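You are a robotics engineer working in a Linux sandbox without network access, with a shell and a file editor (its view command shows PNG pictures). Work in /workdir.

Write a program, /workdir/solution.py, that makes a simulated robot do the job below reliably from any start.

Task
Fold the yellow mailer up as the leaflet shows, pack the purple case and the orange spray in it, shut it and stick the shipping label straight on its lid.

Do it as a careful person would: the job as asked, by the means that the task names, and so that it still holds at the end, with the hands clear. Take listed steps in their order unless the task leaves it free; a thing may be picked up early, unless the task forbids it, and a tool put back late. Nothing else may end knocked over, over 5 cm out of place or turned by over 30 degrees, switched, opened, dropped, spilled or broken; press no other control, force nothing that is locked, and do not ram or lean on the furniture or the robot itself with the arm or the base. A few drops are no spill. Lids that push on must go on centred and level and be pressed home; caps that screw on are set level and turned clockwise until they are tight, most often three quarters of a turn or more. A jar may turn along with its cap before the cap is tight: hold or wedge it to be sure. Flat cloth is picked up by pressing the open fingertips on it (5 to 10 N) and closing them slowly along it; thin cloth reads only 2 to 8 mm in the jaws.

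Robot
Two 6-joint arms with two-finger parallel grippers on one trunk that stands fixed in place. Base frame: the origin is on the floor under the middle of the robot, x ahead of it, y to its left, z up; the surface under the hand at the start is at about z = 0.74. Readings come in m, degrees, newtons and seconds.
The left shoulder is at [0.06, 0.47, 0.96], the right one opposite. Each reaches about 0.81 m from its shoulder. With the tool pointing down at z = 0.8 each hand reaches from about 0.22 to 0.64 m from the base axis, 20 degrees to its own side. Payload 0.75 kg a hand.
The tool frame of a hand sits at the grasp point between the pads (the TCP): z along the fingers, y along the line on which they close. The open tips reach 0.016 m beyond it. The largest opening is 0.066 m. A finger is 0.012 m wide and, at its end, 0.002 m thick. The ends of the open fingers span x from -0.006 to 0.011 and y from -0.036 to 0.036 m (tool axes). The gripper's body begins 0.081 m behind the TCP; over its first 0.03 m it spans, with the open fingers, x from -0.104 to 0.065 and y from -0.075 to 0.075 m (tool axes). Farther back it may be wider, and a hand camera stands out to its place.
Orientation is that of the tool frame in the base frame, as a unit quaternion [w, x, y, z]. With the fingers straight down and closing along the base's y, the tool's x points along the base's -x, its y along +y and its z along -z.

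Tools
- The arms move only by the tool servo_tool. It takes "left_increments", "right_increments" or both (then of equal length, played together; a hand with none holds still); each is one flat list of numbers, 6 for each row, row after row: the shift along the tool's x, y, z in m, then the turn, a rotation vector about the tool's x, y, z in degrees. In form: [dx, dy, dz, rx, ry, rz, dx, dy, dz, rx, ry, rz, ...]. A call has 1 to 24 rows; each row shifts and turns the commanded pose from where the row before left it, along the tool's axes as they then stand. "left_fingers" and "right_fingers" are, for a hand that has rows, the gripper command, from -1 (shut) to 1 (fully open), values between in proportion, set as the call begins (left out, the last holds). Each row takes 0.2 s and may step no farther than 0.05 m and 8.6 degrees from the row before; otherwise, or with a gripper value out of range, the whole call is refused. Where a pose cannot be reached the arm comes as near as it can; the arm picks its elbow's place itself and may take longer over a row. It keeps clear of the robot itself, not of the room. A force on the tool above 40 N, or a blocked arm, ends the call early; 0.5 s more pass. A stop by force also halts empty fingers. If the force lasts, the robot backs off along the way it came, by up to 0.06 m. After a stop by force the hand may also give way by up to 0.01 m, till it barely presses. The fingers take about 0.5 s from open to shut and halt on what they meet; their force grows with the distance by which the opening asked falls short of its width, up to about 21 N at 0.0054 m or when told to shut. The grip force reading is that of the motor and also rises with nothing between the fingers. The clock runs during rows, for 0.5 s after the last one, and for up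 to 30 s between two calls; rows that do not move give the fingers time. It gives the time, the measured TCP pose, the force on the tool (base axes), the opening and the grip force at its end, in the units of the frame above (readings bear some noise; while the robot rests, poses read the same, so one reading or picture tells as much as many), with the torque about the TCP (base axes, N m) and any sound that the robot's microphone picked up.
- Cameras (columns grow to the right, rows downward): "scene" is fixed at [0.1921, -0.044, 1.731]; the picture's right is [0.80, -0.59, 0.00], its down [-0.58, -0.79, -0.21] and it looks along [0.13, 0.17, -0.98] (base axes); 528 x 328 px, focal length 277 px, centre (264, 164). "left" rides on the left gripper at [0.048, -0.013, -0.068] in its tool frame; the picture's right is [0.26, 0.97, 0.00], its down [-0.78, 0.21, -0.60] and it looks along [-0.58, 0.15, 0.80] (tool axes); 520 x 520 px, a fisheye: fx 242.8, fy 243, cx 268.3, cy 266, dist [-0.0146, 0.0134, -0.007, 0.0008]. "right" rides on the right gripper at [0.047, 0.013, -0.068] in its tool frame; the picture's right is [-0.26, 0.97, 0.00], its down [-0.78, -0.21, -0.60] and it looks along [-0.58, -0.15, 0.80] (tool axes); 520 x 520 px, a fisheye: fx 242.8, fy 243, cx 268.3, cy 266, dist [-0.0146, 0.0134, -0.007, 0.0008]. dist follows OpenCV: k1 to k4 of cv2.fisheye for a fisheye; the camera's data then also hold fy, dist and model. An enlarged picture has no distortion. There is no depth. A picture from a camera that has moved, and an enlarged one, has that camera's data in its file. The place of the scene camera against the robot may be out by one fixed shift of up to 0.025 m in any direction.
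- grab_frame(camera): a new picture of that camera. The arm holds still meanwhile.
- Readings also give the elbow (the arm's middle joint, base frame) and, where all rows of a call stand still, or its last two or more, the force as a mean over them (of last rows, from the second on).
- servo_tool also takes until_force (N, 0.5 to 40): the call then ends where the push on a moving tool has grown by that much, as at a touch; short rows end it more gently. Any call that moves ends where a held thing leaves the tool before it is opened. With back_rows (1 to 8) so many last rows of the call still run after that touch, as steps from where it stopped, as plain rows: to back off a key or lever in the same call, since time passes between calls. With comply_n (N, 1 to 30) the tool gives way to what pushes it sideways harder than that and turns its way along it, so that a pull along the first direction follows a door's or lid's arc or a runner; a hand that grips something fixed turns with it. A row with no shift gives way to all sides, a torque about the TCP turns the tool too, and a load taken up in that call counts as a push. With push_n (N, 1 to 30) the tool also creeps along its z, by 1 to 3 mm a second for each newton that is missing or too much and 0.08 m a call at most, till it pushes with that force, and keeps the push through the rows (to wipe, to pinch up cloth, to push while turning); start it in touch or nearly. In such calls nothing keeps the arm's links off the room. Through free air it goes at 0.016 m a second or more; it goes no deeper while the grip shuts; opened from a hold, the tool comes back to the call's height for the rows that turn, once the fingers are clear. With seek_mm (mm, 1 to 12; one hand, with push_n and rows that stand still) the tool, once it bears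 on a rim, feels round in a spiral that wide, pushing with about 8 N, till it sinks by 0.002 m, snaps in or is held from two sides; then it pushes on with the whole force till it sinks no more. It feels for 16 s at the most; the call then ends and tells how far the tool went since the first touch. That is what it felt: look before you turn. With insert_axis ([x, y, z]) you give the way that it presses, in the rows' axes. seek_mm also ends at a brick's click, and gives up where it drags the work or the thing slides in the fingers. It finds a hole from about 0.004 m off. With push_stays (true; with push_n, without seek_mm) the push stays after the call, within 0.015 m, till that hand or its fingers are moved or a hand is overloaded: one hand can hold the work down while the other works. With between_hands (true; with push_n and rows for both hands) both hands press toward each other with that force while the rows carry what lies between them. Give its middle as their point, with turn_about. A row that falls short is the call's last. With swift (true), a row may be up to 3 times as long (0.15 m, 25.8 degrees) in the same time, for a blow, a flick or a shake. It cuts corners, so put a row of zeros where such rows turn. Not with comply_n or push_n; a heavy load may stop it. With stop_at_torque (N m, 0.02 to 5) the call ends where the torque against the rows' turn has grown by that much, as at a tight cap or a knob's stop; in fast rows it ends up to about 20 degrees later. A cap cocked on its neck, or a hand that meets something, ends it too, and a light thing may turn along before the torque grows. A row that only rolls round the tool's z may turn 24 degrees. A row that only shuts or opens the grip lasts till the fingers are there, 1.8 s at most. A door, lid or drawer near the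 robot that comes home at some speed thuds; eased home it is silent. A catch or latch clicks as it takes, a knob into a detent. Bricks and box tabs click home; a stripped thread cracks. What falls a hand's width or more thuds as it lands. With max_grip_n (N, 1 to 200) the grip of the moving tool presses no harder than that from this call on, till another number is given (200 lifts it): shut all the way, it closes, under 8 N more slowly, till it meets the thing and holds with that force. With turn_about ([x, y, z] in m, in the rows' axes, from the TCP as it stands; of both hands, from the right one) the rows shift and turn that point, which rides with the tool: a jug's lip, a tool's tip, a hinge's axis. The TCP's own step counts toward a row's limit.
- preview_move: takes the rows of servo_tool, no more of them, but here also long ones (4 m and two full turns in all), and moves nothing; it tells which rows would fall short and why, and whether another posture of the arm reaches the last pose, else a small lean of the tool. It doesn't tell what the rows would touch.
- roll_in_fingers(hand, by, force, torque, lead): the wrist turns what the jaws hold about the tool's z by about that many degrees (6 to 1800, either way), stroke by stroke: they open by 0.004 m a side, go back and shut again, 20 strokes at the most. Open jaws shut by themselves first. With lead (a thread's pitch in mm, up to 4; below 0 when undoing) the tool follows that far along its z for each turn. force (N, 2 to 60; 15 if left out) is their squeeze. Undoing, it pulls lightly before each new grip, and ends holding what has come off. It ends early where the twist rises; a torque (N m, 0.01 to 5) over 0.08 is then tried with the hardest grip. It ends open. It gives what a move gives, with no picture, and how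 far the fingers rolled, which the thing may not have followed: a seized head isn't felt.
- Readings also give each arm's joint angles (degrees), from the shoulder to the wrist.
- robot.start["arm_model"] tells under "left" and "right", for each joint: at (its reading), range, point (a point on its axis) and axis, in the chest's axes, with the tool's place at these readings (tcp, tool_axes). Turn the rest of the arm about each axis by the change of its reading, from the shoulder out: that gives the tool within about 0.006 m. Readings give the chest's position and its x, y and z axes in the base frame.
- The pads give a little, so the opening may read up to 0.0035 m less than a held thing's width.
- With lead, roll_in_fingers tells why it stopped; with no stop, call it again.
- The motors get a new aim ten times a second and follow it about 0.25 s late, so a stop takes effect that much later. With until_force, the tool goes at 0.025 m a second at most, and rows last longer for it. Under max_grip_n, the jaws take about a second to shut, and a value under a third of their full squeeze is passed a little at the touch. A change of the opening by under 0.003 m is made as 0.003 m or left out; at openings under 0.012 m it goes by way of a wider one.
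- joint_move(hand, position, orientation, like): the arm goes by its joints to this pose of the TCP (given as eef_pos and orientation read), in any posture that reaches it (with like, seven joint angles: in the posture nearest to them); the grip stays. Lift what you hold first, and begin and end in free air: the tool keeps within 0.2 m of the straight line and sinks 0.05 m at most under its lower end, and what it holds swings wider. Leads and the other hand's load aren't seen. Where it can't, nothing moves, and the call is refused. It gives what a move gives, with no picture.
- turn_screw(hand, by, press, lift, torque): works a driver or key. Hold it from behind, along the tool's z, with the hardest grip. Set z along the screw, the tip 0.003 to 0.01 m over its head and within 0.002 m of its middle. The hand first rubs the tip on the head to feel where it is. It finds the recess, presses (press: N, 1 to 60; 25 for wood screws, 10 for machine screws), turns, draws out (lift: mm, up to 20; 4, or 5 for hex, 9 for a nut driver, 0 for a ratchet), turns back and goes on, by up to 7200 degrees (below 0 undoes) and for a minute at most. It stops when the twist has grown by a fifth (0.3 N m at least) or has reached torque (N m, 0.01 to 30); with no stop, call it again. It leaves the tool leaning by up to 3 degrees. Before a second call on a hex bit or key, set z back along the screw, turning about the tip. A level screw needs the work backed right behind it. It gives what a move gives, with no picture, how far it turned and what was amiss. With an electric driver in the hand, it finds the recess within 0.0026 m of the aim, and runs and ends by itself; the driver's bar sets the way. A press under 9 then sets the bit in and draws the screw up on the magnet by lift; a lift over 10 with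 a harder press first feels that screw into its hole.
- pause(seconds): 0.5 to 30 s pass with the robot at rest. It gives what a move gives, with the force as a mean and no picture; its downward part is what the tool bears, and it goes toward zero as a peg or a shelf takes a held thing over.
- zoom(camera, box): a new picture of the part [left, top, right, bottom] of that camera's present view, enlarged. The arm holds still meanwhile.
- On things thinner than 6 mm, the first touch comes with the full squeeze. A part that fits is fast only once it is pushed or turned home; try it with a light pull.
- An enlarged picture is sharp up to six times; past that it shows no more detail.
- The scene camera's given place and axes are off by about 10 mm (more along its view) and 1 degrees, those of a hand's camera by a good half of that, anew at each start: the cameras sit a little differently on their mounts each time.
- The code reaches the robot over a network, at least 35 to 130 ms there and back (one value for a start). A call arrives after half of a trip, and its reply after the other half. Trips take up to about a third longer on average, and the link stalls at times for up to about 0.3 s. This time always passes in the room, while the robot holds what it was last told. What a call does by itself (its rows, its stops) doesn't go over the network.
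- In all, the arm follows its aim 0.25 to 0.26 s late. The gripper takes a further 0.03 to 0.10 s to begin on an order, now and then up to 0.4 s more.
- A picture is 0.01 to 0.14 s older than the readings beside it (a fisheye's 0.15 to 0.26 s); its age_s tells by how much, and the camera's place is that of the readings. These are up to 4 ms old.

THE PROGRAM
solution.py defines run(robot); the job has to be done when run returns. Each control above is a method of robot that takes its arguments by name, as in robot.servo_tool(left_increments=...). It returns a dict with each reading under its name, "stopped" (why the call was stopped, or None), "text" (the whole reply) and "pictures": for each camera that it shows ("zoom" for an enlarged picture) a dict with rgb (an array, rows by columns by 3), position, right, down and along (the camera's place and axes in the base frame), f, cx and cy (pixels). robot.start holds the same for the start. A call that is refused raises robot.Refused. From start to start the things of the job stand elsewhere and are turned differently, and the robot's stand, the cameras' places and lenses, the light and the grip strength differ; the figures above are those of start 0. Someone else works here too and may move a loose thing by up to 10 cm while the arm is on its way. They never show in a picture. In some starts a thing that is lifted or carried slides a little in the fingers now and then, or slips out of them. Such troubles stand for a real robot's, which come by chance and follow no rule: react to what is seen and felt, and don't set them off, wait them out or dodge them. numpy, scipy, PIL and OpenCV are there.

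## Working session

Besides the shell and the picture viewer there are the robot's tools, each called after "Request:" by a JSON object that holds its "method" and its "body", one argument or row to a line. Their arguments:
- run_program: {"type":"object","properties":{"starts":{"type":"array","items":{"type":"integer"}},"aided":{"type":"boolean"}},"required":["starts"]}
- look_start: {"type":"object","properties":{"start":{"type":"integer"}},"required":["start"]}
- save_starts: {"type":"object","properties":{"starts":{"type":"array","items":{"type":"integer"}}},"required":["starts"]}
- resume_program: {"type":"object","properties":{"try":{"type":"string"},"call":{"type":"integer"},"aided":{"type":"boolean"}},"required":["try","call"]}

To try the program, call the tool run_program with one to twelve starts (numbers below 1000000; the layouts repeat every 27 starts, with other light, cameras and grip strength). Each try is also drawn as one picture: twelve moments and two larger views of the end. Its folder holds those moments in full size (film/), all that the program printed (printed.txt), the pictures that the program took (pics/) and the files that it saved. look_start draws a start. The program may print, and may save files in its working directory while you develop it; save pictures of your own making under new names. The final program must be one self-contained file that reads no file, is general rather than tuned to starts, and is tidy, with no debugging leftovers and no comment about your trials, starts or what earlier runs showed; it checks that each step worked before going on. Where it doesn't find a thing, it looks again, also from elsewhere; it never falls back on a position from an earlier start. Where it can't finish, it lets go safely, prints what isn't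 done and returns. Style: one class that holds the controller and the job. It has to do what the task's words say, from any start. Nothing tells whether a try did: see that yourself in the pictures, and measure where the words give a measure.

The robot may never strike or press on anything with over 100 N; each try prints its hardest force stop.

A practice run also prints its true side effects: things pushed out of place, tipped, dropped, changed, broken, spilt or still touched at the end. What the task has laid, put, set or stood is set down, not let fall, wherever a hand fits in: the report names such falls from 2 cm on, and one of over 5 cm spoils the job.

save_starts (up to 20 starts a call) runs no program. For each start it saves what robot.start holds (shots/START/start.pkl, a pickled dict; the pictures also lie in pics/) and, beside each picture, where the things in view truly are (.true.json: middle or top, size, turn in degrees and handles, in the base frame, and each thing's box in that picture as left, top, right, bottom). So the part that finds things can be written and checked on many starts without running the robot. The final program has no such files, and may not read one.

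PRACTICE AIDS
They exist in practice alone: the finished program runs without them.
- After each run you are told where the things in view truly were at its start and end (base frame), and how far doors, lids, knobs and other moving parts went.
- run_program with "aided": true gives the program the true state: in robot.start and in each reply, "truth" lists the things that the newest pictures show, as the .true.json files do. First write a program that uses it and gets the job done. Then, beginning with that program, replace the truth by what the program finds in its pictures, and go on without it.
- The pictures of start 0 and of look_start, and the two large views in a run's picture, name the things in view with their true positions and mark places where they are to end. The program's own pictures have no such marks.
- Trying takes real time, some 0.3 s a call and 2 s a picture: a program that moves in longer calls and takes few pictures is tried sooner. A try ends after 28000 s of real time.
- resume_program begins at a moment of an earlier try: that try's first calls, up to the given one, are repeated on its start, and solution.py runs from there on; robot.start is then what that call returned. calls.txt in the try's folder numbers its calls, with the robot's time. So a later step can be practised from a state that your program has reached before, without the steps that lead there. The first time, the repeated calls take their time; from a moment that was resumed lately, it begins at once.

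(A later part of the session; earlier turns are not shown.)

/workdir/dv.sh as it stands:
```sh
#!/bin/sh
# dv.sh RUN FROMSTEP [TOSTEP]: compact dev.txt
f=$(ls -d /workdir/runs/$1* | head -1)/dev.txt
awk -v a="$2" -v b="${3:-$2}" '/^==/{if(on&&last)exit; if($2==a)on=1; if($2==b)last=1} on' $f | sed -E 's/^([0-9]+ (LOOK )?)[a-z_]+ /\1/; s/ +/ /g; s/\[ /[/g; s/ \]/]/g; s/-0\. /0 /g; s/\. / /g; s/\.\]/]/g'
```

```bash
cd /workdir; sh dv.sh 083_start255 pack_spray | cut -c1-150; sh dv.sh 083_start166 pack_spray | grep ITEM | cut -c1-150; sh dv.sh 083_start195 fold_left_wing | cut -c1-150
```

```text
== pack_spray from call 344
347 LOOK 0.92 0.5s [389 88 0.4] err [0.2 -0.6 0.4] Lt=89/80 Li=91/99 Rt=90/80 Ri=90/99
348 l[44 261 190] e[1 1 0]f F[12 -5 2] op65.9 M[-0.2 0.6 -0.4]
349 ITEM spray [547 356] 354 true [540 348 765] -6.0 0
350 l[164 265 151] e[0 -1 1]f F[-18 3 -3] op65.9 M[-0.2 0.6 -0.4]
351 l[163 266 76] e[0 0 1]f F[5 -1 5] op65.9 M[-0.2 0.6 -0.4]
352 ITEM spray [546 412] 354 true [541 413 765] -1.0 0
353 l[163 322 109] e[0 0 -1]f F[18 -3 -2] op65.9 M[-0.2 0.6 -0.4]
354 l[162 322 75] e[-1 0 0]f F[5 -1 4] op65.9 M[-0.2 0.6 -0.4]
355 ITEM spray [546 420] 357 true [541 413 765] -1.0 0
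356 l[163 331 111] e[0 0 1]f F[-3 0 -7] op65.9 M[-0.2 0.6 -0.4]
357 l[163 331 75] e[0 0 0]f F[4 0 5] op65.9 M[-0.2 0.6 -0.4]
358 ITEM spray [546 420] 357 true [541 413 765] -1.0 0
359 l[163 331 42] e[0 0 -1]f F[4 0 5] op65.9 M[-0.2 0.6 -0.4]
360 l[163 330 12] e[0 0 1]f F[5 0 4] op65.9 M[-0.2 0.6 -0.4]
361 l[163 330 10] e[0 0 -1] F[6 0 7] op33.0 M[-0.2 0.6 -0.4]
362 l[163 330 10] e[0 0 -1] F[5 0 7] op33.0 M[-0.2 0.6 -0.4]
363 l[164 330 107] e[1 0 2]f F[8 -1 -5] op33.0 M[-0.2 0.6 -0.4]
364 l[-2 186 110] e[0 0 0]f F[10 -5 -4] op33.0 M[-0.2 0.6 -0.4]
365 ITEM spray [388 274] 267 true [375 282 864] -89.0 0
366 l[-3 -2 109] e[-1 1 -1] F[-11 12 -1] op33.0 M[-0.2 0.6 -0.4]
367 l[-3 -4 48] e[-1 0 0]f F[4 -3 4] op33.0 M[-0.2 0.6 -0.4]
368 l[-3 -4 36] e[-1 -1 1] F[3 -3 6] op33.0 M[-0.2 0.6 -0.4]
369 l[-3 -4 34] e[-1 -1 -1] F[3 -4 5] op48.0 M[-0.2 0.6 -0.4]
370 l[-3 -5 130] e[-1 -2 0]f F[-2 2 -8] op48.0 M[-0.2 0.6 -0.4]
371 l[-2 -6 133] e[0 -2 3] F[5 -4 -4] op65.9 M[-0.2 0.6 -0.4]
372 ITEM spray [387 89] 270 true [375 91 790] -89.0 0
END pack_spray 372 t709 [386 89 0]
358 ITEM spray [538 393] 267 true [528 389 765] -86.0 0
361 ITEM spray [535 388] 273 true [528 389 765] -86.0 0
364 ITEM spray [535 388] 273 true [528 389 765] -86.0 0
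371 ITEM spray [379 274] 270 true [372 283 864] -88.0 0
378 ITEM spray [381 91] 270 true [375 93 790] -88.0 0
== fold_left_wing from call 387
388 l[106 154 160] e[0 -1 -2]f F[-13 1 2] op40.0 M[-1.2 -0.8 0]
389 l[88 81 123] e[1 0 0]f F[3 1 3] op40.0 M[-0.2 -0.8 0]
390 l[88 81 122] e[1 0 -1] F[1 0 3] op6.0 M[-0.2 -0.8 0]
391 l[83 77 127] e[1 2 1] F[-6 12 3] op5.5 M[-0.2 -0.8 0] Lw=98 lid=-23
393 l[83 79 124] e[-1 0 0] F[-10 6 0] op5.3 M[-0.2 -0.8 0] Lw=60 Rt=81 lid=-25
394 l[83 78 125] e[-1 -1 1] F[-7 2 2] op24.4 M[-0.2 -0.8 0] Lw=56
395 l[57 110 201] e[-2 -1 1] F[10 -6 -1] op24.4 M[-0.2 -0.8 0]
396 l[44 148 149] e[-1 0 -1]f F[-11 0 2] op44.5 M[0.8 -0.8 0]
399 LOOK 0.93 0.5s [390.4 87.3 -0.3] err [0.3 1 -0.2] lid=-25/-25 Lw=58/56 Lt=87/81 Rt=88/81 Ri=90/98
400 l[79 107 132] e[0 0 -1]f F[-10 4 4] op44.5 M[-0.3 -1 0.2]
401 l[76 64 134] e[0 2 -1] F[2 2 4] op44.5 M[-0.3 -1 0.2] Lw=109 lid=-29
402 l[76 64 133] e[0 2 -2] F[4 1 2] op36.7 M[-0.3 -1 0.2] Lw=112 lid=-27
403 l[77 23 135] e[1 1 0] F[-2 3 4] op34.8 M[-0.3 -1 0.2] Lw=144
404 STOP stopped in row 1 (left hand): the held thing left the tool; the commanded pose is now the measured one
407 l[75 19 133] e[-2 -3 -2] F[-13 2 0] op20.5 M[-4.3 3 3.2] tilt1 Lw=160 lid=-24 tuck=55
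409 l[77 19 135] e[1 -3 0] F[-1 0 1] op66.0 M[-4.3 3 3.2] tilt1 lid=-27 Lw=125
410 l[62 21 144] e[0 -1 2] F[13 -4 -5] op66.0 M[-4.3 3 3.2] tilt1 Lw=96
411 l[62 169 143] e[1 0 1] F[12 -1 -6] op66.0 M[-4.3 3 3.2] tilt1
412 l[0 197 193] e[0 0 1]f F[11 -3 1] op66.0 M[-4.3 3 3.2]
413 r[-22 -183 154] e[0 2 0] F[9 8 -3] op55.5 M[-4.3 3 3.2]
416 LOOK 0.96 0.6s [386.9 90.6 2.7] err [0.8 0.3 -0.2] lid=-27 tuck=55 Lw=98/96 Lt=87/81 Li=91/98 Rt=87/82 Ri=90/98
END fold_left_wing 416 t808 [390 85 2] Lw=96
```

Request:
{"method": "run_program", "body": {
  "starts": [14,15,16,17,18,19,20,26],
  "aided": true
}}

```text
start 14: the program ran to its end; ended at 999 s after 510 calls; force stops 0; side effects: none; picture: runs/084_start14/film.png
truly, at the start (base frame, m): yellow mailer middle [0.3, 0.076, 0.749], turned -90.0 degrees; purple case middle [0.374, 0.408, 0.759], turned 171.0 degrees; yellow mailer inside top [0.304, 0.076, 0.751], turned -90.0 degrees; orange spray middle [0.539, 0.349, 0.765], turned -96.0 degrees; shipping label middle [0.41, -0.236, 0.823], turned -90.0 degrees; yellow mailer right back ear middle [0.389, -0.035, 0.749], turned to 0.0 degrees (shut 90.0, open 0.0); yellow mailer right outer wall middle [0.3, -0.044, 0.749], turned to 0.0 degrees (shut 90.0, open 0.0); yellow mailer back wall middle [0.391, 0.076, 0.749], turned to -0.0 degrees (shut 90.0, open 0.0); packing board middle [0.392, 0.076, 0.744], turned -90.0 degrees; yellow mailer right wall top middle [0.3, -0.079, 0.749], turned to -0.0 degrees (shut 90.0, open 0.0); yellow mailer right inner wall middle [0.3, -0.113, 0.749], turned to -0.0 degrees (shut 90.0, open 0.0); yellow mailer right lid wing middle [0.48, -0.024, 0.749], turned to 0.0 degrees (shut 90.0, open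 0.0); yellow mailer right front ear middle [0.211, -0.035, 0.749], turned to -0.0 degrees (shut 90.0, open 0.0); yellow mailer lid middle [0.479, 0.076, 0.749], turned to 0.0 degrees (shut 90.0, open 0.0); yellow mailer front wall middle [0.21, 0.076, 0.749], turned to 0.0 degrees (shut 90.0, open 0.0); yellow mailer left back ear middle [0.389, 0.187, 0.749], turned to 0.0 degrees (shut 90.0, open 0.0)
truly, at the end (base frame, m): yellow mailer inside top [0.395, 0.092, 0.751], turned -89.0 degrees; shipping label middle [0.391, 0.072, 0.812], turned -90.0 degrees; yellow mailer right wall top middle [0.392, 0.007, 0.813], turned to 82.4 degrees (shut 90.0, open 0.0); yellow mailer left wall top middle [0.39, 0.177, 0.813], turned to 88.4 degrees (shut 90.0, open 0.0); yellow mailer right outer wall middle [0.392, 0.003, 0.781], turned to 89.6 degrees (shut 90.0, open 0.0); yellow mailer right lid wing middle [0.392, 0.017, 0.787], turned to 95.7 degrees (shut 90.0, open 0.0); yellow mailer right inner wall middle [0.392, 0.01, 0.782], turned to 96.9 degrees (shut 90.0, open 0.0); yellow mailer left outer wall middle [0.389, 0.18, 0.781], turned to 89.6 degrees (shut 90.0, open 0.0); yellow mailer left lid wing middle [0.391, 0.167, 0.787], turned to 95.0 degrees (shut 90.0, open 0.0); yellow mailer left inner wall middle [0.39, 0.173, 0.782], turned to 90.9 degrees (shut 90.0, open 0.0); yellow mailer lid middle [0.391, 0.092, 0.81], turned to 91.5 degrees (shut 90.0, open 0.0); yellow mailer front wall middle [0.331, 0.091, 0.781], turned to 89.4 degrees (shut 90.0, open 0.0); yellow mailer tuck flap middle [0.334, 0.091, 0.78], turned to 88.1 degrees (shut 90.0, open 0.0); packing board middle [0.393, 0.076, 0.744], turned -90.0 degrees; yellow mailer back wall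 middle [0.449, 0.093, 0.781], turned to 90.8 degrees (shut 90.0, open 0.0); label feeder middle [0.454, -0.236, 0.785], turned -90.0 degrees
truly, parts that move: yellow mailer right back ear turns from 90 (shut) to 0 (open) degrees: 0 at the start, -23.1 to 144.3 on the way, 89.5 at the end; yellow mailer right outer wall turns from 90 (shut) to 0 (open) degrees: 0 at the start, -0.1 to 90.5 on the way, 89.6 at the end; yellow mailer back wall turns from 90 (shut) to 0 (open) degrees: -0 at the start, -0 to 146.1 on the way, 90.8 at the end; yellow mailer right wall top turns from 90 (shut) to 0 (open) degrees: -0 at the start, -0 to 99.6 on the way, 82.4 at the end; yellow mailer right inner wall turns from 90 (shut) to 0 (open) degrees: -0 at the start, -0 to 109.3 on the way, 96.9 at the end; yellow mailer right lid wing turns from 90 (shut) to 0 (open) degrees: 0 at the start, -1.5 to 161 on the way, 95.7 at the end; yellow mailer right front ear turns from 90 (shut) to 0 (open) degrees: -0 at the start, -68.2 to 139.6 on the way, 89.5 at the end; yellow mailer lid turns from 90 (shut) to 0 (open) degrees: 0 at the start, -54 to 91.5 on the way, 91.5 at the end
The mailer is folded, packed, shut and labelled.

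start 15: the program ran to its end; ended at 1015 s after 540 calls; force stops 0; side effects: none; picture: runs/084_start15/film.png
truly, at the start (base frame, m): yellow mailer middle [0.3, 0.076, 0.749], turned -90.0 degrees; purple case middle [0.395, 0.433, 0.759], turned -93.0 degrees; yellow mailer inside top [0.304, 0.076, 0.751], turned -90.0 degrees; orange spray middle [0.539, 0.449, 0.765], turned 26.0 degrees; shipping label middle [0.41, -0.236, 0.823], turned -90.0 degrees; yellow mailer right back ear middle [0.389, -0.035, 0.749], turned to 0.0 degrees (shut 90.0, open 0.0); yellow mailer right outer wall middle [0.3, -0.044, 0.749], turned to 0.0 degrees (shut 90.0, open 0.0); yellow mailer back wall middle [0.391, 0.076, 0.749], turned to -0.0 degrees (shut 90.0, open 0.0); packing board middle [0.392, 0.076, 0.744], turned -90.0 degrees; yellow mailer right wall top middle [0.3, -0.079, 0.749], turned to -0.0 degrees (shut 90.0, open 0.0); yellow mailer right lid wing middle [0.48, -0.024, 0.749], turned to 0.0 degrees (shut 90.0, open 0.0); yellow mailer right inner wall middle [0.3, -0.113, 0.749], turned to -0.0 degrees (shut 90.0, open 0.0); yellow mailer lid middle [0.479, 0.076, 0.749], turned to 0.0 degrees (shut 90.0, open 0.0); yellow mailer right front ear middle [0.211, -0.035, 0.749], turned to -0.0 degrees (shut 90.0, open 0.0); yellow mailer front wall middle [0.21, 0.076, 0.749], turned to 0.0 degrees (shut 90.0, open 0.0); yellow mailer left back ear middle [0.389, 0.187, 0.749], turned to 0.0 degrees (shut 90.0, open 0.0)
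truly, at the end (base frame, m): yellow mailer inside top [0.393, 0.089, 0.751], turned -90.0 degrees; shipping label middle [0.391, 0.07, 0.812], turned -89.0 degrees; yellow mailer right wall top middle [0.389, 0.004, 0.813], turned to 82.5 degrees (shut 90.0, open 0.0); yellow mailer left wall top middle [0.389, 0.174, 0.813], turned to 88.8 degrees (shut 90.0, open 0.0); yellow mailer right outer wall middle [0.389, 0.0, 0.781], turned to 89.6 degrees (shut 90.0, open 0.0); yellow mailer right lid wing middle [0.39, 0.012, 0.787], turned to 91.2 degrees (shut 90.0, open 0.0); yellow mailer right inner wall middle [0.389, 0.007, 0.782], turned to 96.8 degrees (shut 90.0, open 0.0); yellow mailer left outer wall middle [0.389, 0.177, 0.781], turned to 89.6 degrees (shut 90.0, open 0.0); yellow mailer left lid wing middle [0.39, 0.164, 0.787], turned to 94.3 degrees (shut 90.0, open 0.0); yellow mailer left inner wall middle [0.389, 0.17, 0.782], turned to 90.6 degrees (shut 90.0, open 0.0); yellow mailer lid middle [0.39, 0.089, 0.81], turned to 91.5 degrees (shut 90.0, open 0.0); yellow mailer front wall middle [0.33, 0.089, 0.781], turned to 89.4 degrees (shut 90.0, open 0.0); yellow mailer tuck flap middle [0.333, 0.089, 0.78], turned to 88.1 degrees (shut 90.0, open 0.0); packing board middle [0.394, 0.076, 0.744], turned -90.0 degrees; yellow mailer back wall middle [0.448, 0.089, 0.781], turned to 90.8 degrees (shut 90.0, open 0.0); label feeder middle [0.455, -0.236, 0.785], turned -90.0 degrees
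truly, parts that move: yellow mailer right back ear turns from 90 (shut) to 0 (open) degrees: 0 at the start, -23.7 to 147.4 on the way, 89.5 at the end; yellow mailer right outer wall turns from 90 (shut) to 0 (open) degrees: 0 at the start, -0.1 to 90.4 on the way, 89.6 at the end; yellow mailer back wall turns from 90 (shut) to 0 (open) degrees: -0 at the start, -0 to 146.3 on the way, 90.8 at the end; yellow mailer right wall top turns from 90 (shut) to 0 (open) degrees: -0 at the start, -0 to 99.6 on the way, 82.5 at the end; yellow mailer right lid wing turns from 90 (shut) to 0 (open) degrees: 0 at the start, -1.5 to 170.6 on the way, 91.2 at the end; yellow mailer right inner wall turns from 90 (shut) to 0 (open) degrees: -0 at the start, -0 to 109.5 on the way, 96.8 at the end; yellow mailer lid turns from 90 (shut) to 0 (open) degrees: 0 at the start, -53.9 to 91.5 on the way, 91.5 at the end; yellow mailer right front ear turns from 90 (shut) to 0 (open) degrees: -0 at the start, -77 to 140.4 on the way, 89.5 at the end
The mailer is folded, packed, shut and labelled.

start 16: the program ran to its end; ended at 1059 s after 543 calls; force stops 0; side effects: order sticker is still touched; picture: runs/084_start16/film.png
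truly, at the start (base frame, m): yellow mailer middle [0.3, 0.076, 0.749], turned -90.0 degrees; purple case middle [0.408, 0.438, 0.759], turned -70.0 degrees; yellow mailer inside top [0.304, 0.076, 0.751], turned -90.0 degrees; orange spray middle [0.537, 0.373, 0.765], turned 25.0 degrees; shipping label middle [0.41, -0.236, 0.823], turned -90.0 degrees; yellow mailer right back ear middle [0.389, -0.035, 0.749], turned to 0.0 degrees (shut 90.0, open 0.0); yellow mailer right outer wall middle [0.3, -0.044, 0.749], turned to 0.0 degrees (shut 90.0, open 0.0); yellow mailer right wall top middle [0.3, -0.079, 0.749], turned to -0.0 degrees (shut 90.0, open 0.0); yellow mailer right inner wall middle [0.3, -0.113, 0.749], turned to -0.0 degrees (shut 90.0, open 0.0); yellow mailer right lid wing middle [0.48, -0.024, 0.749], turned to 0.0 degrees (shut 90.0, open 0.0); yellow mailer back wall middle [0.391, 0.076, 0.749], turned to -0.0 degrees (shut 90.0, open 0.0); yellow mailer right front ear middle [0.211, -0.035, 0.749], turned to -0.0 degrees (shut 90.0, open 0.0); packing board middle [0.392, 0.076, 0.744], turned -90.0 degrees; label feeder middle [0.453, -0.236, 0.785], turned -90.0 degrees; yellow mailer lid middle [0.479, 0.076, 0.749], turned to 0.0 degrees (shut 90.0, open 0.0); yellow mailer front wall middle [0.21, 0.076, 0.749], turned to 0.0 degrees (shut 90.0, open 0.0)
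truly, at the end (base frame, m): yellow mailer middle [0.315, 0.056, 0.749], turned -87.0 degrees; purple case middle [0.318, 0.057, 0.762], turned 180.0 degrees; yellow mailer inside top [0.319, 0.056, 0.751], turned -87.0 degrees; orange spray middle [0.322, 0.066, 0.79], turned -7.0 degrees; shipping label middle [0.35, -0.138, 0.911], turned 161.0 degrees; yellow mailer right lid wing middle [0.354, -0.026, 0.87], turned to 72.7 degrees (shut 90.0, open 0.0); yellow mailer left lid wing middle [0.345, 0.132, 0.87], turned to 95.3 degrees (shut 90.0, open 0.0); yellow mailer left wall top middle [0.311, 0.141, 0.813], turned to 82.4 degrees (shut 90.0, open 0.0); yellow mailer right wall top middle [0.32, -0.029, 0.812], turned to 93.7 degrees (shut 90.0, open 0.0); yellow mailer tuck flap middle [0.343, 0.057, 0.933], turned to 75.0 degrees (shut 90.0, open 0.0); yellow mailer left outer wall middle [0.311, 0.144, 0.781], turned to 89.6 degrees (shut 90.0, open 0.0); yellow mailer left inner wall middle [0.311, 0.137, 0.782], turned to 96.9 degrees (shut 90.0, open 0.0); yellow mailer right outer wall middle [0.32, -0.033, 0.781], turned to 89.6 degrees (shut 90.0, open 0.0); yellow mailer left front ear middle [0.278, 0.139, 0.78], turned to 89.5 degrees (shut 90.0, open 0.0); yellow mailer right inner wall middle [0.319, -0.026, 0.781], turned to 85.6 degrees (shut 90.0, open 0.0); yellow mailer right front ear middle [0.287, -0.031, 0.78], turned to 89.5 degrees (shut 90.0, open 0.0)
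truly, parts that move: yellow mailer right back ear turns from 90 (shut) to 0 (open) degrees: 0 at the start, -25.7 to 148.3 on the way, 89.5 at the end; yellow mailer right outer wall turns from 90 (shut) to 0 (open) degrees: 0 at the start, -0.1 to 90.4 on the way, 89.6 at the end; yellow mailer right wall top turns from 90 (shut) to 0 (open) degrees: -0 at the start, -0 to 99.5 on the way, 93.7 at the end; yellow mailer right inner wall turns from 90 (shut) to 0 (open) degrees: -0 at the start, -0 to 115.9 on the way, 85.6 at the end; yellow mailer right lid wing turns from 90 (shut) to 0 (open) degrees: 0 at the start, -1.7 to 124.3 on the way, 72.7 at the end; yellow mailer back wall turns from 90 (shut) to 0 (open) degrees: -0 at the start, -0 to 147 on the way, 90.2 at the end; yellow mailer right front ear turns from 90 (shut) to 0 (open) degrees: -0 at the start, -63.3 to 140.4 on the way, 89.5 at the end; yellow mailer lid turns from 90 (shut) to 0 (open) degrees: 0 at the start, -53.9 to 23.3 on the way, 1.5 at the end
Trouble in 'stick label': the label is not to be seen in the fingers.
Trouble in 'stick label': the label was not found.
Trouble in 'stick label': the label was not found.
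Not done: stick label

start 17: the program ran to its end; ended at 1005 s after 508 calls; force stops 0; side effects: none; picture: runs/084_start17/film.png
truly, at the start (base frame, m): yellow mailer middle [0.3, 0.126, 0.749], turned -90.0 degrees; purple case middle [0.386, 0.447, 0.759], turned -78.0 degrees; yellow mailer inside top [0.304, 0.126, 0.751], turned -90.0 degrees; orange spray middle [0.539, 0.399, 0.765], turned -96.0 degrees; shipping label middle [0.41, -0.186, 0.823], turned -90.0 degrees; yellow mailer right outer wall middle [0.3, 0.006, 0.749], turned to 0.0 degrees (shut 90.0, open 0.0); yellow mailer right wall top middle [0.3, -0.029, 0.749], turned to -0.0 degrees (shut 90.0, open 0.0); yellow mailer right front ear middle [0.211, 0.015, 0.749], turned to -0.0 degrees (shut 90.0, open 0.0); yellow mailer right inner wall middle [0.3, -0.063, 0.749], turned to -0.0 degrees (shut 90.0, open 0.0); yellow mailer right back ear middle [0.389, 0.015, 0.749], turned to 0.0 degrees (shut 90.0, open 0.0); yellow mailer front wall middle [0.21, 0.126, 0.749], turned to 0.0 degrees (shut 90.0, open 0.0); yellow mailer back wall middle [0.391, 0.126, 0.749], turned to -0.0 degrees (shut 90.0, open 0.0); packing board middle [0.392, 0.126, 0.744], turned -90.0 degrees; yellow mailer left inner wall middle [0.3, 0.315, 0.749], turned to -0.0 degrees (shut 90.0, open 0.0); yellow mailer right lid wing middle [0.48, 0.026, 0.749], turned to 0.0 degrees (shut 90.0, open 0.0); yellow mailer left outer wall middle [0.3, 0.246, 0.749], turned to 0.0 degrees (shut 90.0, open 0.0)
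truly, at the end (base frame, m): yellow mailer inside top [0.389, 0.089, 0.751], turned -91.0 degrees; shipping label middle [0.385, 0.069, 0.812], turned -91.0 degrees; yellow mailer right wall top middle [0.384, 0.003, 0.813], turned to 83.7 degrees (shut 90.0, open 0.0); yellow mailer left wall top middle [0.386, 0.174, 0.813], turned to 82.7 degrees (shut 90.0, open 0.0); yellow mailer right front ear middle [0.351, 0.004, 0.78], turned to 89.5 degrees (shut 90.0, open 0.0); yellow mailer right lid wing middle [0.385, 0.012, 0.787], turned to 90.8 degrees (shut 90.0, open 0.0); yellow mailer right outer wall middle [0.384, 0.0, 0.781], turned to 89.6 degrees (shut 90.0, open 0.0); yellow mailer right inner wall middle [0.384, 0.007, 0.782], turned to 95.6 degrees (shut 90.0, open 0.0); yellow mailer left outer wall middle [0.387, 0.177, 0.781], turned to 89.6 degrees (shut 90.0, open 0.0); yellow mailer left lid wing middle [0.387, 0.165, 0.787], turned to 92.8 degrees (shut 90.0, open 0.0); yellow mailer left inner wall middle [0.386, 0.17, 0.782], turned to 96.6 degrees (shut 90.0, open 0.0); yellow mailer lid middle [0.386, 0.089, 0.81], turned to 91.5 degrees (shut 90.0, open 0.0); yellow mailer front wall middle [0.326, 0.09, 0.781], turned to 89.5 degrees (shut 90.0, open 0.0); yellow mailer tuck flap middle [0.329, 0.09, 0.78], turned to 88.1 degrees (shut 90.0, open 0.0); label feeder middle [0.455, -0.186, 0.785], turned -90.0 degrees; packing board middle [0.394, 0.126, 0.744], turned -90.0 degrees
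truly, parts that move: yellow mailer right outer wall turns from 90 (shut) to 0 (open) degrees: 0 at the start, -0.1 to 90.5 on the way, 89.6 at the end; yellow mailer right wall top turns from 90 (shut) to 0 (open) degrees: -0 at the start, -0 to 99.6 on the way, 83.7 at the end; yellow mailer right front ear turns from 90 (shut) to 0 (open) degrees: -0 at the start, -72.3 to 140.6 on the way, 89.5 at the end; yellow mailer right inner wall turns from 90 (shut) to 0 (open) degrees: -0 at the start, -0 to 109.7 on the way, 95.6 at the end; yellow mailer right back ear turns from 90 (shut) to 0 (open) degrees: 0 at the start, -22.8 to 144.1 on the way, 89.5 at the end; yellow mailer front wall turns from 90 (shut) to 0 (open) degrees: 0 at the start, 0 to 160.8 on the way, 89.5 at the end; yellow mailer back wall turns from 90 (shut) to 0 (open) degrees: -0 at the start, -0 to 146 on the way, 90.8 at the end; yellow mailer left inner wall turns from 90 (shut) to 0 (open) degrees: -0 at the start, -0 to 110.9 on the way, 96.6 at the end
The mailer is folded, packed, shut and labelled.

start 18: the program ran to its end; ended at 1011 s after 511 calls; force stops 0; side effects: none; picture: runs/084_start18/film.png
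truly, at the start (base frame, m): yellow mailer middle [0.3, 0.076, 0.749], turned -90.0 degrees; purple case middle [0.467, 0.449, 0.759], turned 133.0 degrees; yellow mailer inside top [0.304, 0.076, 0.751], turned -90.0 degrees; orange spray middle [0.539, 0.348, 0.765], turned -96.0 degrees; shipping label middle [0.41, -0.236, 0.823], turned -90.0 degrees; yellow mailer left inner wall middle [0.3, 0.265, 0.749], turned to -0.0 degrees (shut 90.0, open 0.0); yellow mailer left wall top middle [0.3, 0.231, 0.749], turned to -0.0 degrees (shut 90.0, open 0.0); yellow mailer right outer wall middle [0.3, -0.044, 0.749], turned to 0.0 degrees (shut 90.0, open 0.0); yellow mailer left outer wall middle [0.3, 0.196, 0.749], turned to 0.0 degrees (shut 90.0, open 0.0); yellow mailer left back ear middle [0.389, 0.187, 0.749], turned to 0.0 degrees (shut 90.0, open 0.0); yellow mailer right wall top middle [0.3, -0.079, 0.749], turned to -0.0 degrees (shut 90.0, open 0.0); yellow mailer right front ear middle [0.211, -0.035, 0.749], turned to -0.0 degrees (shut 90.0, open 0.0); yellow mailer right back ear middle [0.389, -0.035, 0.749], turned to 0.0 degrees (shut 90.0, open 0.0); yellow mailer front wall middle [0.21, 0.076, 0.749], turned to 0.0 degrees (shut 90.0, open 0.0); yellow mailer right inner wall middle [0.3, -0.113, 0.749], turned to -0.0 degrees (shut 90.0, open 0.0); yellow mailer back wall middle [0.391, 0.076, 0.749], turned to -0.0 degrees (shut 90.0, open 0.0)
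truly, at the end (base frame, m): yellow mailer inside top [0.394, 0.089, 0.751], turned -88.0 degrees; shipping label middle [0.392, 0.066, 0.812], turned -87.0 degrees; yellow mailer right wall top middle [0.392, 0.004, 0.813], turned to 83.1 degrees (shut 90.0, open 0.0); yellow mailer left wall top middle [0.387, 0.175, 0.813], turned to 87.6 degrees (shut 90.0, open 0.0); yellow mailer right outer wall middle [0.393, 0.001, 0.781], turned to 89.6 degrees (shut 90.0, open 0.0); yellow mailer right lid wing middle [0.393, 0.014, 0.787], turned to 94.7 degrees (shut 90.0, open 0.0); yellow mailer right inner wall middle [0.392, 0.008, 0.782], turned to 96.2 degrees (shut 90.0, open 0.0); yellow mailer left outer wall middle [0.387, 0.178, 0.781], turned to 89.6 degrees (shut 90.0, open 0.0); yellow mailer left lid wing middle [0.388, 0.164, 0.787], turned to 95.3 degrees (shut 90.0, open 0.0); yellow mailer left inner wall middle [0.387, 0.171, 0.782], turned to 91.7 degrees (shut 90.0, open 0.0); yellow mailer left front ear middle [0.354, 0.173, 0.78], turned to 89.5 degrees (shut 90.0, open 0.0); yellow mailer lid middle [0.391, 0.089, 0.81], turned to 91.5 degrees (shut 90.0, open 0.0); yellow mailer front wall middle [0.331, 0.088, 0.781], turned to 89.6 degrees (shut 90.0, open 0.0); yellow mailer tuck flap middle [0.334, 0.088, 0.78], turned to 88.1 degrees (shut 90.0, open 0.0); packing board middle [0.393, 0.076, 0.744], turned -90.0 degrees; yellow mailer back wall middle [0.448, 0.091, 0.781], turned to 90.8 degrees (shut 90.0, open 0.0)
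truly, parts that move: yellow mailer left inner wall turns from 90 (shut) to 0 (open) degrees: -0 at the start, -0 to 110.2 on the way, 91.7 at the end; yellow mailer left wall top turns from 90 (shut) to 0 (open) degrees: -0 at the start, -0 to 98.7 on the way, 87.6 at the end; yellow mailer right outer wall turns from 90 (shut) to 0 (open) degrees: 0 at the start, -0.1 to 90.4 on the way, 89.6 at the end; yellow mailer left outer wall turns from 90 (shut) to 0 (open) degrees: 0 at the start, -0.1 to 90.4 on the way, 89.6 at the end; yellow mailer left back ear turns from 90 (shut) to 0 (open) degrees: 0 at the start, -27.4 to 139.8 on the way, 89.5 at the end; yellow mailer right wall top turns from 90 (shut) to 0 (open) degrees: -0 at the start, -0 to 99.7 on the way, 83.1 at the end; yellow mailer right front ear turns from 90 (shut) to 0 (open) degrees: -0 at the start, -66.8 to 144.5 on the way, 89.5 at the end; yellow mailer right back ear turns from 90 (shut) to 0 (open) degrees: 0 at the start, -27.4 to 146.6 on the way, 89.5 at the end
The mailer is folded, packed, shut and labelled.

start 19: the program ran to its end; ended at 983 s after 508 calls; force stops 0; side effects: none; picture: runs/084_start19/film.png
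truly, at the start (base frame, m): yellow mailer middle [0.3, 0.076, 0.749], turned -90.0 degrees; purple case middle [0.363, 0.372, 0.759], turned -87.0 degrees; yellow mailer inside top [0.304, 0.076, 0.751], turned -90.0 degrees; orange spray middle [0.539, 0.348, 0.765], turned -96.0 degrees; shipping label middle [0.41, -0.236, 0.823], turned -90.0 degrees; yellow mailer right back ear middle [0.389, -0.035, 0.749], turned to 0.0 degrees (shut 90.0, open 0.0); yellow mailer back wall middle [0.391, 0.076, 0.749], turned to -0.0 degrees (shut 90.0, open 0.0); yellow mailer right outer wall middle [0.3, -0.044, 0.749], turned to 0.0 degrees (shut 90.0, open 0.0); packing board middle [0.392, 0.076, 0.744], turned -90.0 degrees; yellow mailer right wall top middle [0.3, -0.079, 0.749], turned to -0.0 degrees (shut 90.0, open 0.0); yellow mailer right lid wing middle [0.48, -0.024, 0.749], turned to 0.0 degrees (shut 90.0, open 0.0); yellow mailer right inner wall middle [0.3, -0.113, 0.749], turned to -0.0 degrees (shut 90.0, open 0.0); yellow mailer lid middle [0.479, 0.076, 0.749], turned to 0.0 degrees (shut 90.0, open 0.0); yellow mailer right front ear middle [0.211, -0.035, 0.749], turned to -0.0 degrees (shut 90.0, open 0.0); yellow mailer front wall middle [0.21, 0.076, 0.749], turned to 0.0 degrees (shut 90.0, open 0.0); yellow mailer left back ear middle [0.389, 0.187, 0.749], turned to 0.0 degrees (shut 90.0, open 0.0)
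truly, at the end (base frame, m): yellow mailer inside top [0.391, 0.09, 0.751], turned -88.0 degrees; shipping label middle [0.389, 0.07, 0.812], turned -89.0 degrees; yellow mailer right wall top middle [0.39, 0.005, 0.813], turned to 81.8 degrees (shut 90.0, open 0.0); yellow mailer left wall top middle [0.385, 0.175, 0.813], turned to 83.6 degrees (shut 90.0, open 0.0); yellow mailer right outer wall middle [0.39, 0.002, 0.781], turned to 89.6 degrees (shut 90.0, open 0.0); yellow mailer right lid wing middle [0.391, 0.015, 0.787], turned to 95.4 degrees (shut 90.0, open 0.0); yellow mailer right inner wall middle [0.39, 0.009, 0.782], turned to 97.5 degrees (shut 90.0, open 0.0); yellow mailer left outer wall middle [0.385, 0.179, 0.781], turned to 89.6 degrees (shut 90.0, open 0.0); yellow mailer left inner wall middle [0.385, 0.172, 0.782], turned to 95.7 degrees (shut 90.0, open 0.0); yellow mailer left lid wing middle [0.386, 0.165, 0.787], turned to 95.2 degrees (shut 90.0, open 0.0); yellow mailer lid middle [0.388, 0.09, 0.81], turned to 91.5 degrees (shut 90.0, open 0.0); yellow mailer front wall middle [0.328, 0.088, 0.781], turned to 89.6 degrees (shut 90.0, open 0.0); yellow mailer tuck flap middle [0.331, 0.089, 0.78], turned to 88.1 degrees (shut 90.0, open 0.0); packing board middle [0.394, 0.075, 0.744], turned -90.0 degrees; yellow mailer back wall middle [0.446, 0.092, 0.781], turned to 90.8 degrees (shut 90.0, open 0.0); label feeder middle [0.455, -0.237, 0.785], turned -90.0 degrees
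truly, parts that move: yellow mailer right back ear turns from 90 (shut) to 0 (open) degrees: 0 at the start, -24.1 to 144 on the way, 89.5 at the end; yellow mailer back wall turns from 90 (shut) to 0 (open) degrees: -0 at the start, -0 to 146.5 on the way, 90.8 at the end; yellow mailer right outer wall turns from 90 (shut) to 0 (open) degrees: 0 at the start, -0.1 to 90.4 on the way, 89.6 at the end; yellow mailer right wall top turns from 90 (shut) to 0 (open) degrees: -0 at the start, -0 to 99.6 on the way, 81.8 at the end; yellow mailer right lid wing turns from 90 (shut) to 0 (open) degrees: 0 at the start, -1.5 to 160.8 on the way, 95.4 at the end; yellow mailer right inner wall turns from 90 (shut) to 0 (open) degrees: -0 at the start, -0 to 103 on the way, 97.5 at the end; yellow mailer lid turns from 90 (shut) to 0 (open) degrees: 0 at the start, -55.3 to 91.5 on the way, 91.5 at the end; yellow mailer right front ear turns from 90 (shut) to 0 (open) degrees: -0 at the start, -64.4 to 141.7 on the way, 89.5 at the end
The mailer is folded, packed, shut and labelled.

start 20: the program ran to its end; ended at 961 s after 504 calls; force stops 0; side effects: none; picture: runs/084_start20/film.png
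truly, at the start (base frame, m): yellow mailer middle [0.3, 0.076, 0.749], turned -90.0 degrees; purple case middle [0.403, 0.45, 0.759], turned -135.0 degrees; yellow mailer inside top [0.304, 0.076, 0.751], turned -90.0 degrees; orange spray middle [0.539, 0.349, 0.765], turned -96.0 degrees; shipping label middle [0.41, -0.236, 0.823], turned -90.0 degrees; yellow mailer right outer wall middle [0.3, -0.044, 0.749], turned to 0.0 degrees (shut 90.0, open 0.0); yellow mailer right wall top middle [0.3, -0.079, 0.749], turned to -0.0 degrees (shut 90.0, open 0.0); yellow mailer right inner wall middle [0.3, -0.113, 0.749], turned to -0.0 degrees (shut 90.0, open 0.0); yellow mailer right front ear middle [0.211, -0.035, 0.749], turned to -0.0 degrees (shut 90.0, open 0.0); yellow mailer right back ear middle [0.389, -0.035, 0.749], turned to 0.0 degrees (shut 90.0, open 0.0); yellow mailer left inner wall middle [0.3, 0.265, 0.749], turned to -0.0 degrees (shut 90.0, open 0.0); yellow mailer left back ear middle [0.389, 0.187, 0.749], turned to 0.0 degrees (shut 90.0, open 0.0); yellow mailer front wall middle [0.21, 0.076, 0.749], turned to 0.0 degrees (shut 90.0, open 0.0); yellow mailer left wall top middle [0.3, 0.231, 0.749], turned to -0.0 degrees (shut 90.0, open 0.0); yellow mailer left lid wing middle [0.48, 0.177, 0.749], turned to 0.0 degrees (shut 90.0, open 0.0); yellow mailer back wall middle [0.391, 0.076, 0.749], turned to -0.0 degrees (shut 90.0, open 0.0)
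truly, at the end (base frame, m): yellow mailer inside top [0.399, 0.085, 0.751], turned -90.0 degrees; shipping label middle [0.396, 0.065, 0.812], turned -91.0 degrees; yellow mailer right wall top middle [0.394, 0.0, 0.813], turned to 82.2 degrees (shut 90.0, open 0.0); yellow mailer left wall top middle [0.395, 0.17, 0.813], turned to 88.1 degrees (shut 90.0, open 0.0); yellow mailer right outer wall middle [0.394, -0.003, 0.781], turned to 89.6 degrees (shut 90.0, open 0.0); yellow mailer right lid wing middle [0.395, 0.011, 0.787], turned to 95.5 degrees (shut 90.0, open 0.0); yellow mailer right inner wall middle [0.394, 0.004, 0.782], turned to 97.1 degrees (shut 90.0, open 0.0); yellow mailer left outer wall middle [0.395, 0.174, 0.781], turned to 89.6 degrees (shut 90.0, open 0.0); yellow mailer left lid wing middle [0.396, 0.16, 0.787], turned to 95.5 degrees (shut 90.0, open 0.0); yellow mailer left inner wall middle [0.395, 0.167, 0.782], turned to 91.3 degrees (shut 90.0, open 0.0); yellow mailer lid middle [0.395, 0.085, 0.81], turned to 91.5 degrees (shut 90.0, open 0.0); yellow mailer front wall middle [0.335, 0.086, 0.781], turned to 89.4 degrees (shut 90.0, open 0.0); yellow mailer tuck flap middle [0.339, 0.086, 0.78], turned to 88.1 degrees (shut 90.0, open 0.0); packing board middle [0.393, 0.076, 0.744], turned -90.0 degrees; label feeder middle [0.454, -0.236, 0.785], turned -90.0 degrees; yellow mailer back wall middle [0.453, 0.085, 0.781], turned to 90.8 degrees (shut 90.0, open 0.0)
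truly, parts that move: yellow mailer right outer wall turns from 90 (shut) to 0 (open) degrees: 0 at the start, -0.1 to 90.5 on the way, 89.6 at the end; yellow mailer right wall top turns from 90 (shut) to 0 (open) degrees: -0 at the start, -0 to 99.5 on the way, 82.2 at the end; yellow mailer right inner wall turns from 90 (shut) to 0 (open) degrees: -0 at the start, -0 to 110.2 on the way, 97.1 at the end; yellow mailer right front ear turns from 90 (shut) to 0 (open) degrees: -0 at the start, -52.1 to 139.4 on the way, 89.5 at the end; yellow mailer right back ear turns from 90 (shut) to 0 (open) degrees: 0 at the start, -24.7 to 159.2 on the way, 89.5 at the end; yellow mailer left inner wall turns from 90 (shut) to 0 (open) degrees: -0 at the start, -0 to 110.7 on the way, 91.3 at the end; yellow mailer left back ear turns from 90 (shut) to 0 (open) degrees: 0 at the start, -24.7 to 139.6 on the way, 89.5 at the end; yellow mailer front wall turns from 90 (shut) to 0 (open) degrees: 0 at the start, 0 to 154.6 on the way, 89.4 at the end
The mailer is folded, packed, shut and labelled.

start 26: the program ran to its end; ended at 985 s after 508 calls; force stops 0; side effects: none; picture: runs/084_start26/film.png
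truly, at the start (base frame, m): yellow mailer middle [0.3, 0.076, 0.749], turned -90.0 degrees; purple case middle [0.375, 0.376, 0.759], turned -166.0 degrees; yellow mailer inside top [0.304, 0.076, 0.751], turned -90.0 degrees; orange spray middle [0.539, 0.348, 0.765], turned -96.0 degrees; shipping label middle [0.41, -0.236, 0.823], turned -90.0 degrees; yellow mailer right back ear middle [0.389, -0.035, 0.749], turned to 0.0 degrees (shut 90.0, open 0.0); yellow mailer right outer wall middle [0.3, -0.044, 0.749], turned to 0.0 degrees (shut 90.0, open 0.0); yellow mailer back wall middle [0.391, 0.076, 0.749], turned to -0.0 degrees (shut 90.0, open 0.0); packing board middle [0.392, 0.076, 0.744], turned -90.0 degrees; yellow mailer right wall top middle [0.3, -0.079, 0.749], turned to -0.0 degrees (shut 90.0, open 0.0); yellow mailer right inner wall middle [0.3, -0.113, 0.749], turned to -0.0 degrees (shut 90.0, open 0.0); yellow mailer right lid wing middle [0.48, -0.024, 0.749], turned to 0.0 degrees (shut 90.0, open 0.0); yellow mailer lid middle [0.479, 0.076, 0.749], turned to 0.0 degrees (shut 90.0, open 0.0); yellow mailer right front ear middle [0.211, -0.035, 0.749], turned to -0.0 degrees (shut 90.0, open 0.0); yellow mailer front wall middle [0.21, 0.076, 0.749], turned to 0.0 degrees (shut 90.0, open 0.0); yellow mailer left back ear middle [0.389, 0.187, 0.749], turned to 0.0 degrees (shut 90.0, open 0.0)
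truly, at the end (base frame, m): yellow mailer inside top [0.395, 0.09, 0.751], turned -88.0 degrees; shipping label middle [0.393, 0.07, 0.812], turned -88.0 degrees; yellow mailer right wall top middle [0.394, 0.005, 0.813], turned to 81.0 degrees (shut 90.0, open 0.0); yellow mailer left wall top middle [0.388, 0.175, 0.813], turned to 88.9 degrees (shut 90.0, open 0.0); yellow mailer right outer wall middle [0.395, 0.002, 0.781], turned to 89.6 degrees (shut 90.0, open 0.0); yellow mailer right lid wing middle [0.395, 0.015, 0.787], turned to 93.6 degrees (shut 90.0, open 0.0); yellow mailer right inner wall middle [0.394, 0.009, 0.783], turned to 98.3 degrees (shut 90.0, open 0.0); yellow mailer left outer wall middle [0.387, 0.179, 0.781], turned to 89.6 degrees (shut 90.0, open 0.0); yellow mailer left lid wing middle [0.389, 0.165, 0.787], turned to 95.4 degrees (shut 90.0, open 0.0); yellow mailer left inner wall middle [0.388, 0.171, 0.782], turned to 90.5 degrees (shut 90.0, open 0.0); yellow mailer lid middle [0.392, 0.09, 0.81], turned to 91.5 degrees (shut 90.0, open 0.0); yellow mailer front wall middle [0.332, 0.088, 0.781], turned to 89.4 degrees (shut 90.0, open 0.0); yellow mailer tuck flap middle [0.335, 0.088, 0.78], turned to 88.1 degrees (shut 90.0, open 0.0); packing board middle [0.393, 0.076, 0.744], turned -90.0 degrees; yellow mailer back wall middle [0.45, 0.092, 0.781], turned to 90.8 degrees (shut 90.0, open 0.0); label feeder middle [0.454, -0.236, 0.785], turned -90.0 degrees
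truly, parts that move: yellow mailer right back ear turns from 90 (shut) to 0 (open) degrees: 0 at the start, -23.1 to 143.9 on the way, 89.5 at the end; yellow mailer right outer wall turns from 90 (shut) to 0 (open) degrees: 0 at the start, -0.1 to 90.4 on the way, 89.6 at the end; yellow mailer back wall turns from 90 (shut) to 0 (open) degrees: -0 at the start, -0 to 146 on the way, 90.8 at the end; yellow mailer right wall top turns from 90 (shut) to 0 (open) degrees: -0 at the start, -0 to 99.6 on the way, 81 at the end; yellow mailer right inner wall turns from 90 (shut) to 0 (open) degrees: -0 at the start, -0 to 108.6 on the way, 98.3 at the end; yellow mailer right lid wing turns from 90 (shut) to 0 (open) degrees: 0 at the start, -1.6 to 159.4 on the way, 93.6 at the end; yellow mailer lid turns from 90 (shut) to 0 (open) degrees: 0 at the start, -53.9 to 91.5 on the way, 91.5 at the end; yellow mailer right front ear turns from 90 (shut) to 0 (open) degrees: -0 at the start, -68.1 to 143.4 on the way, 89.5 at the end
The mailer is folded, packed, shut and labelled.
```

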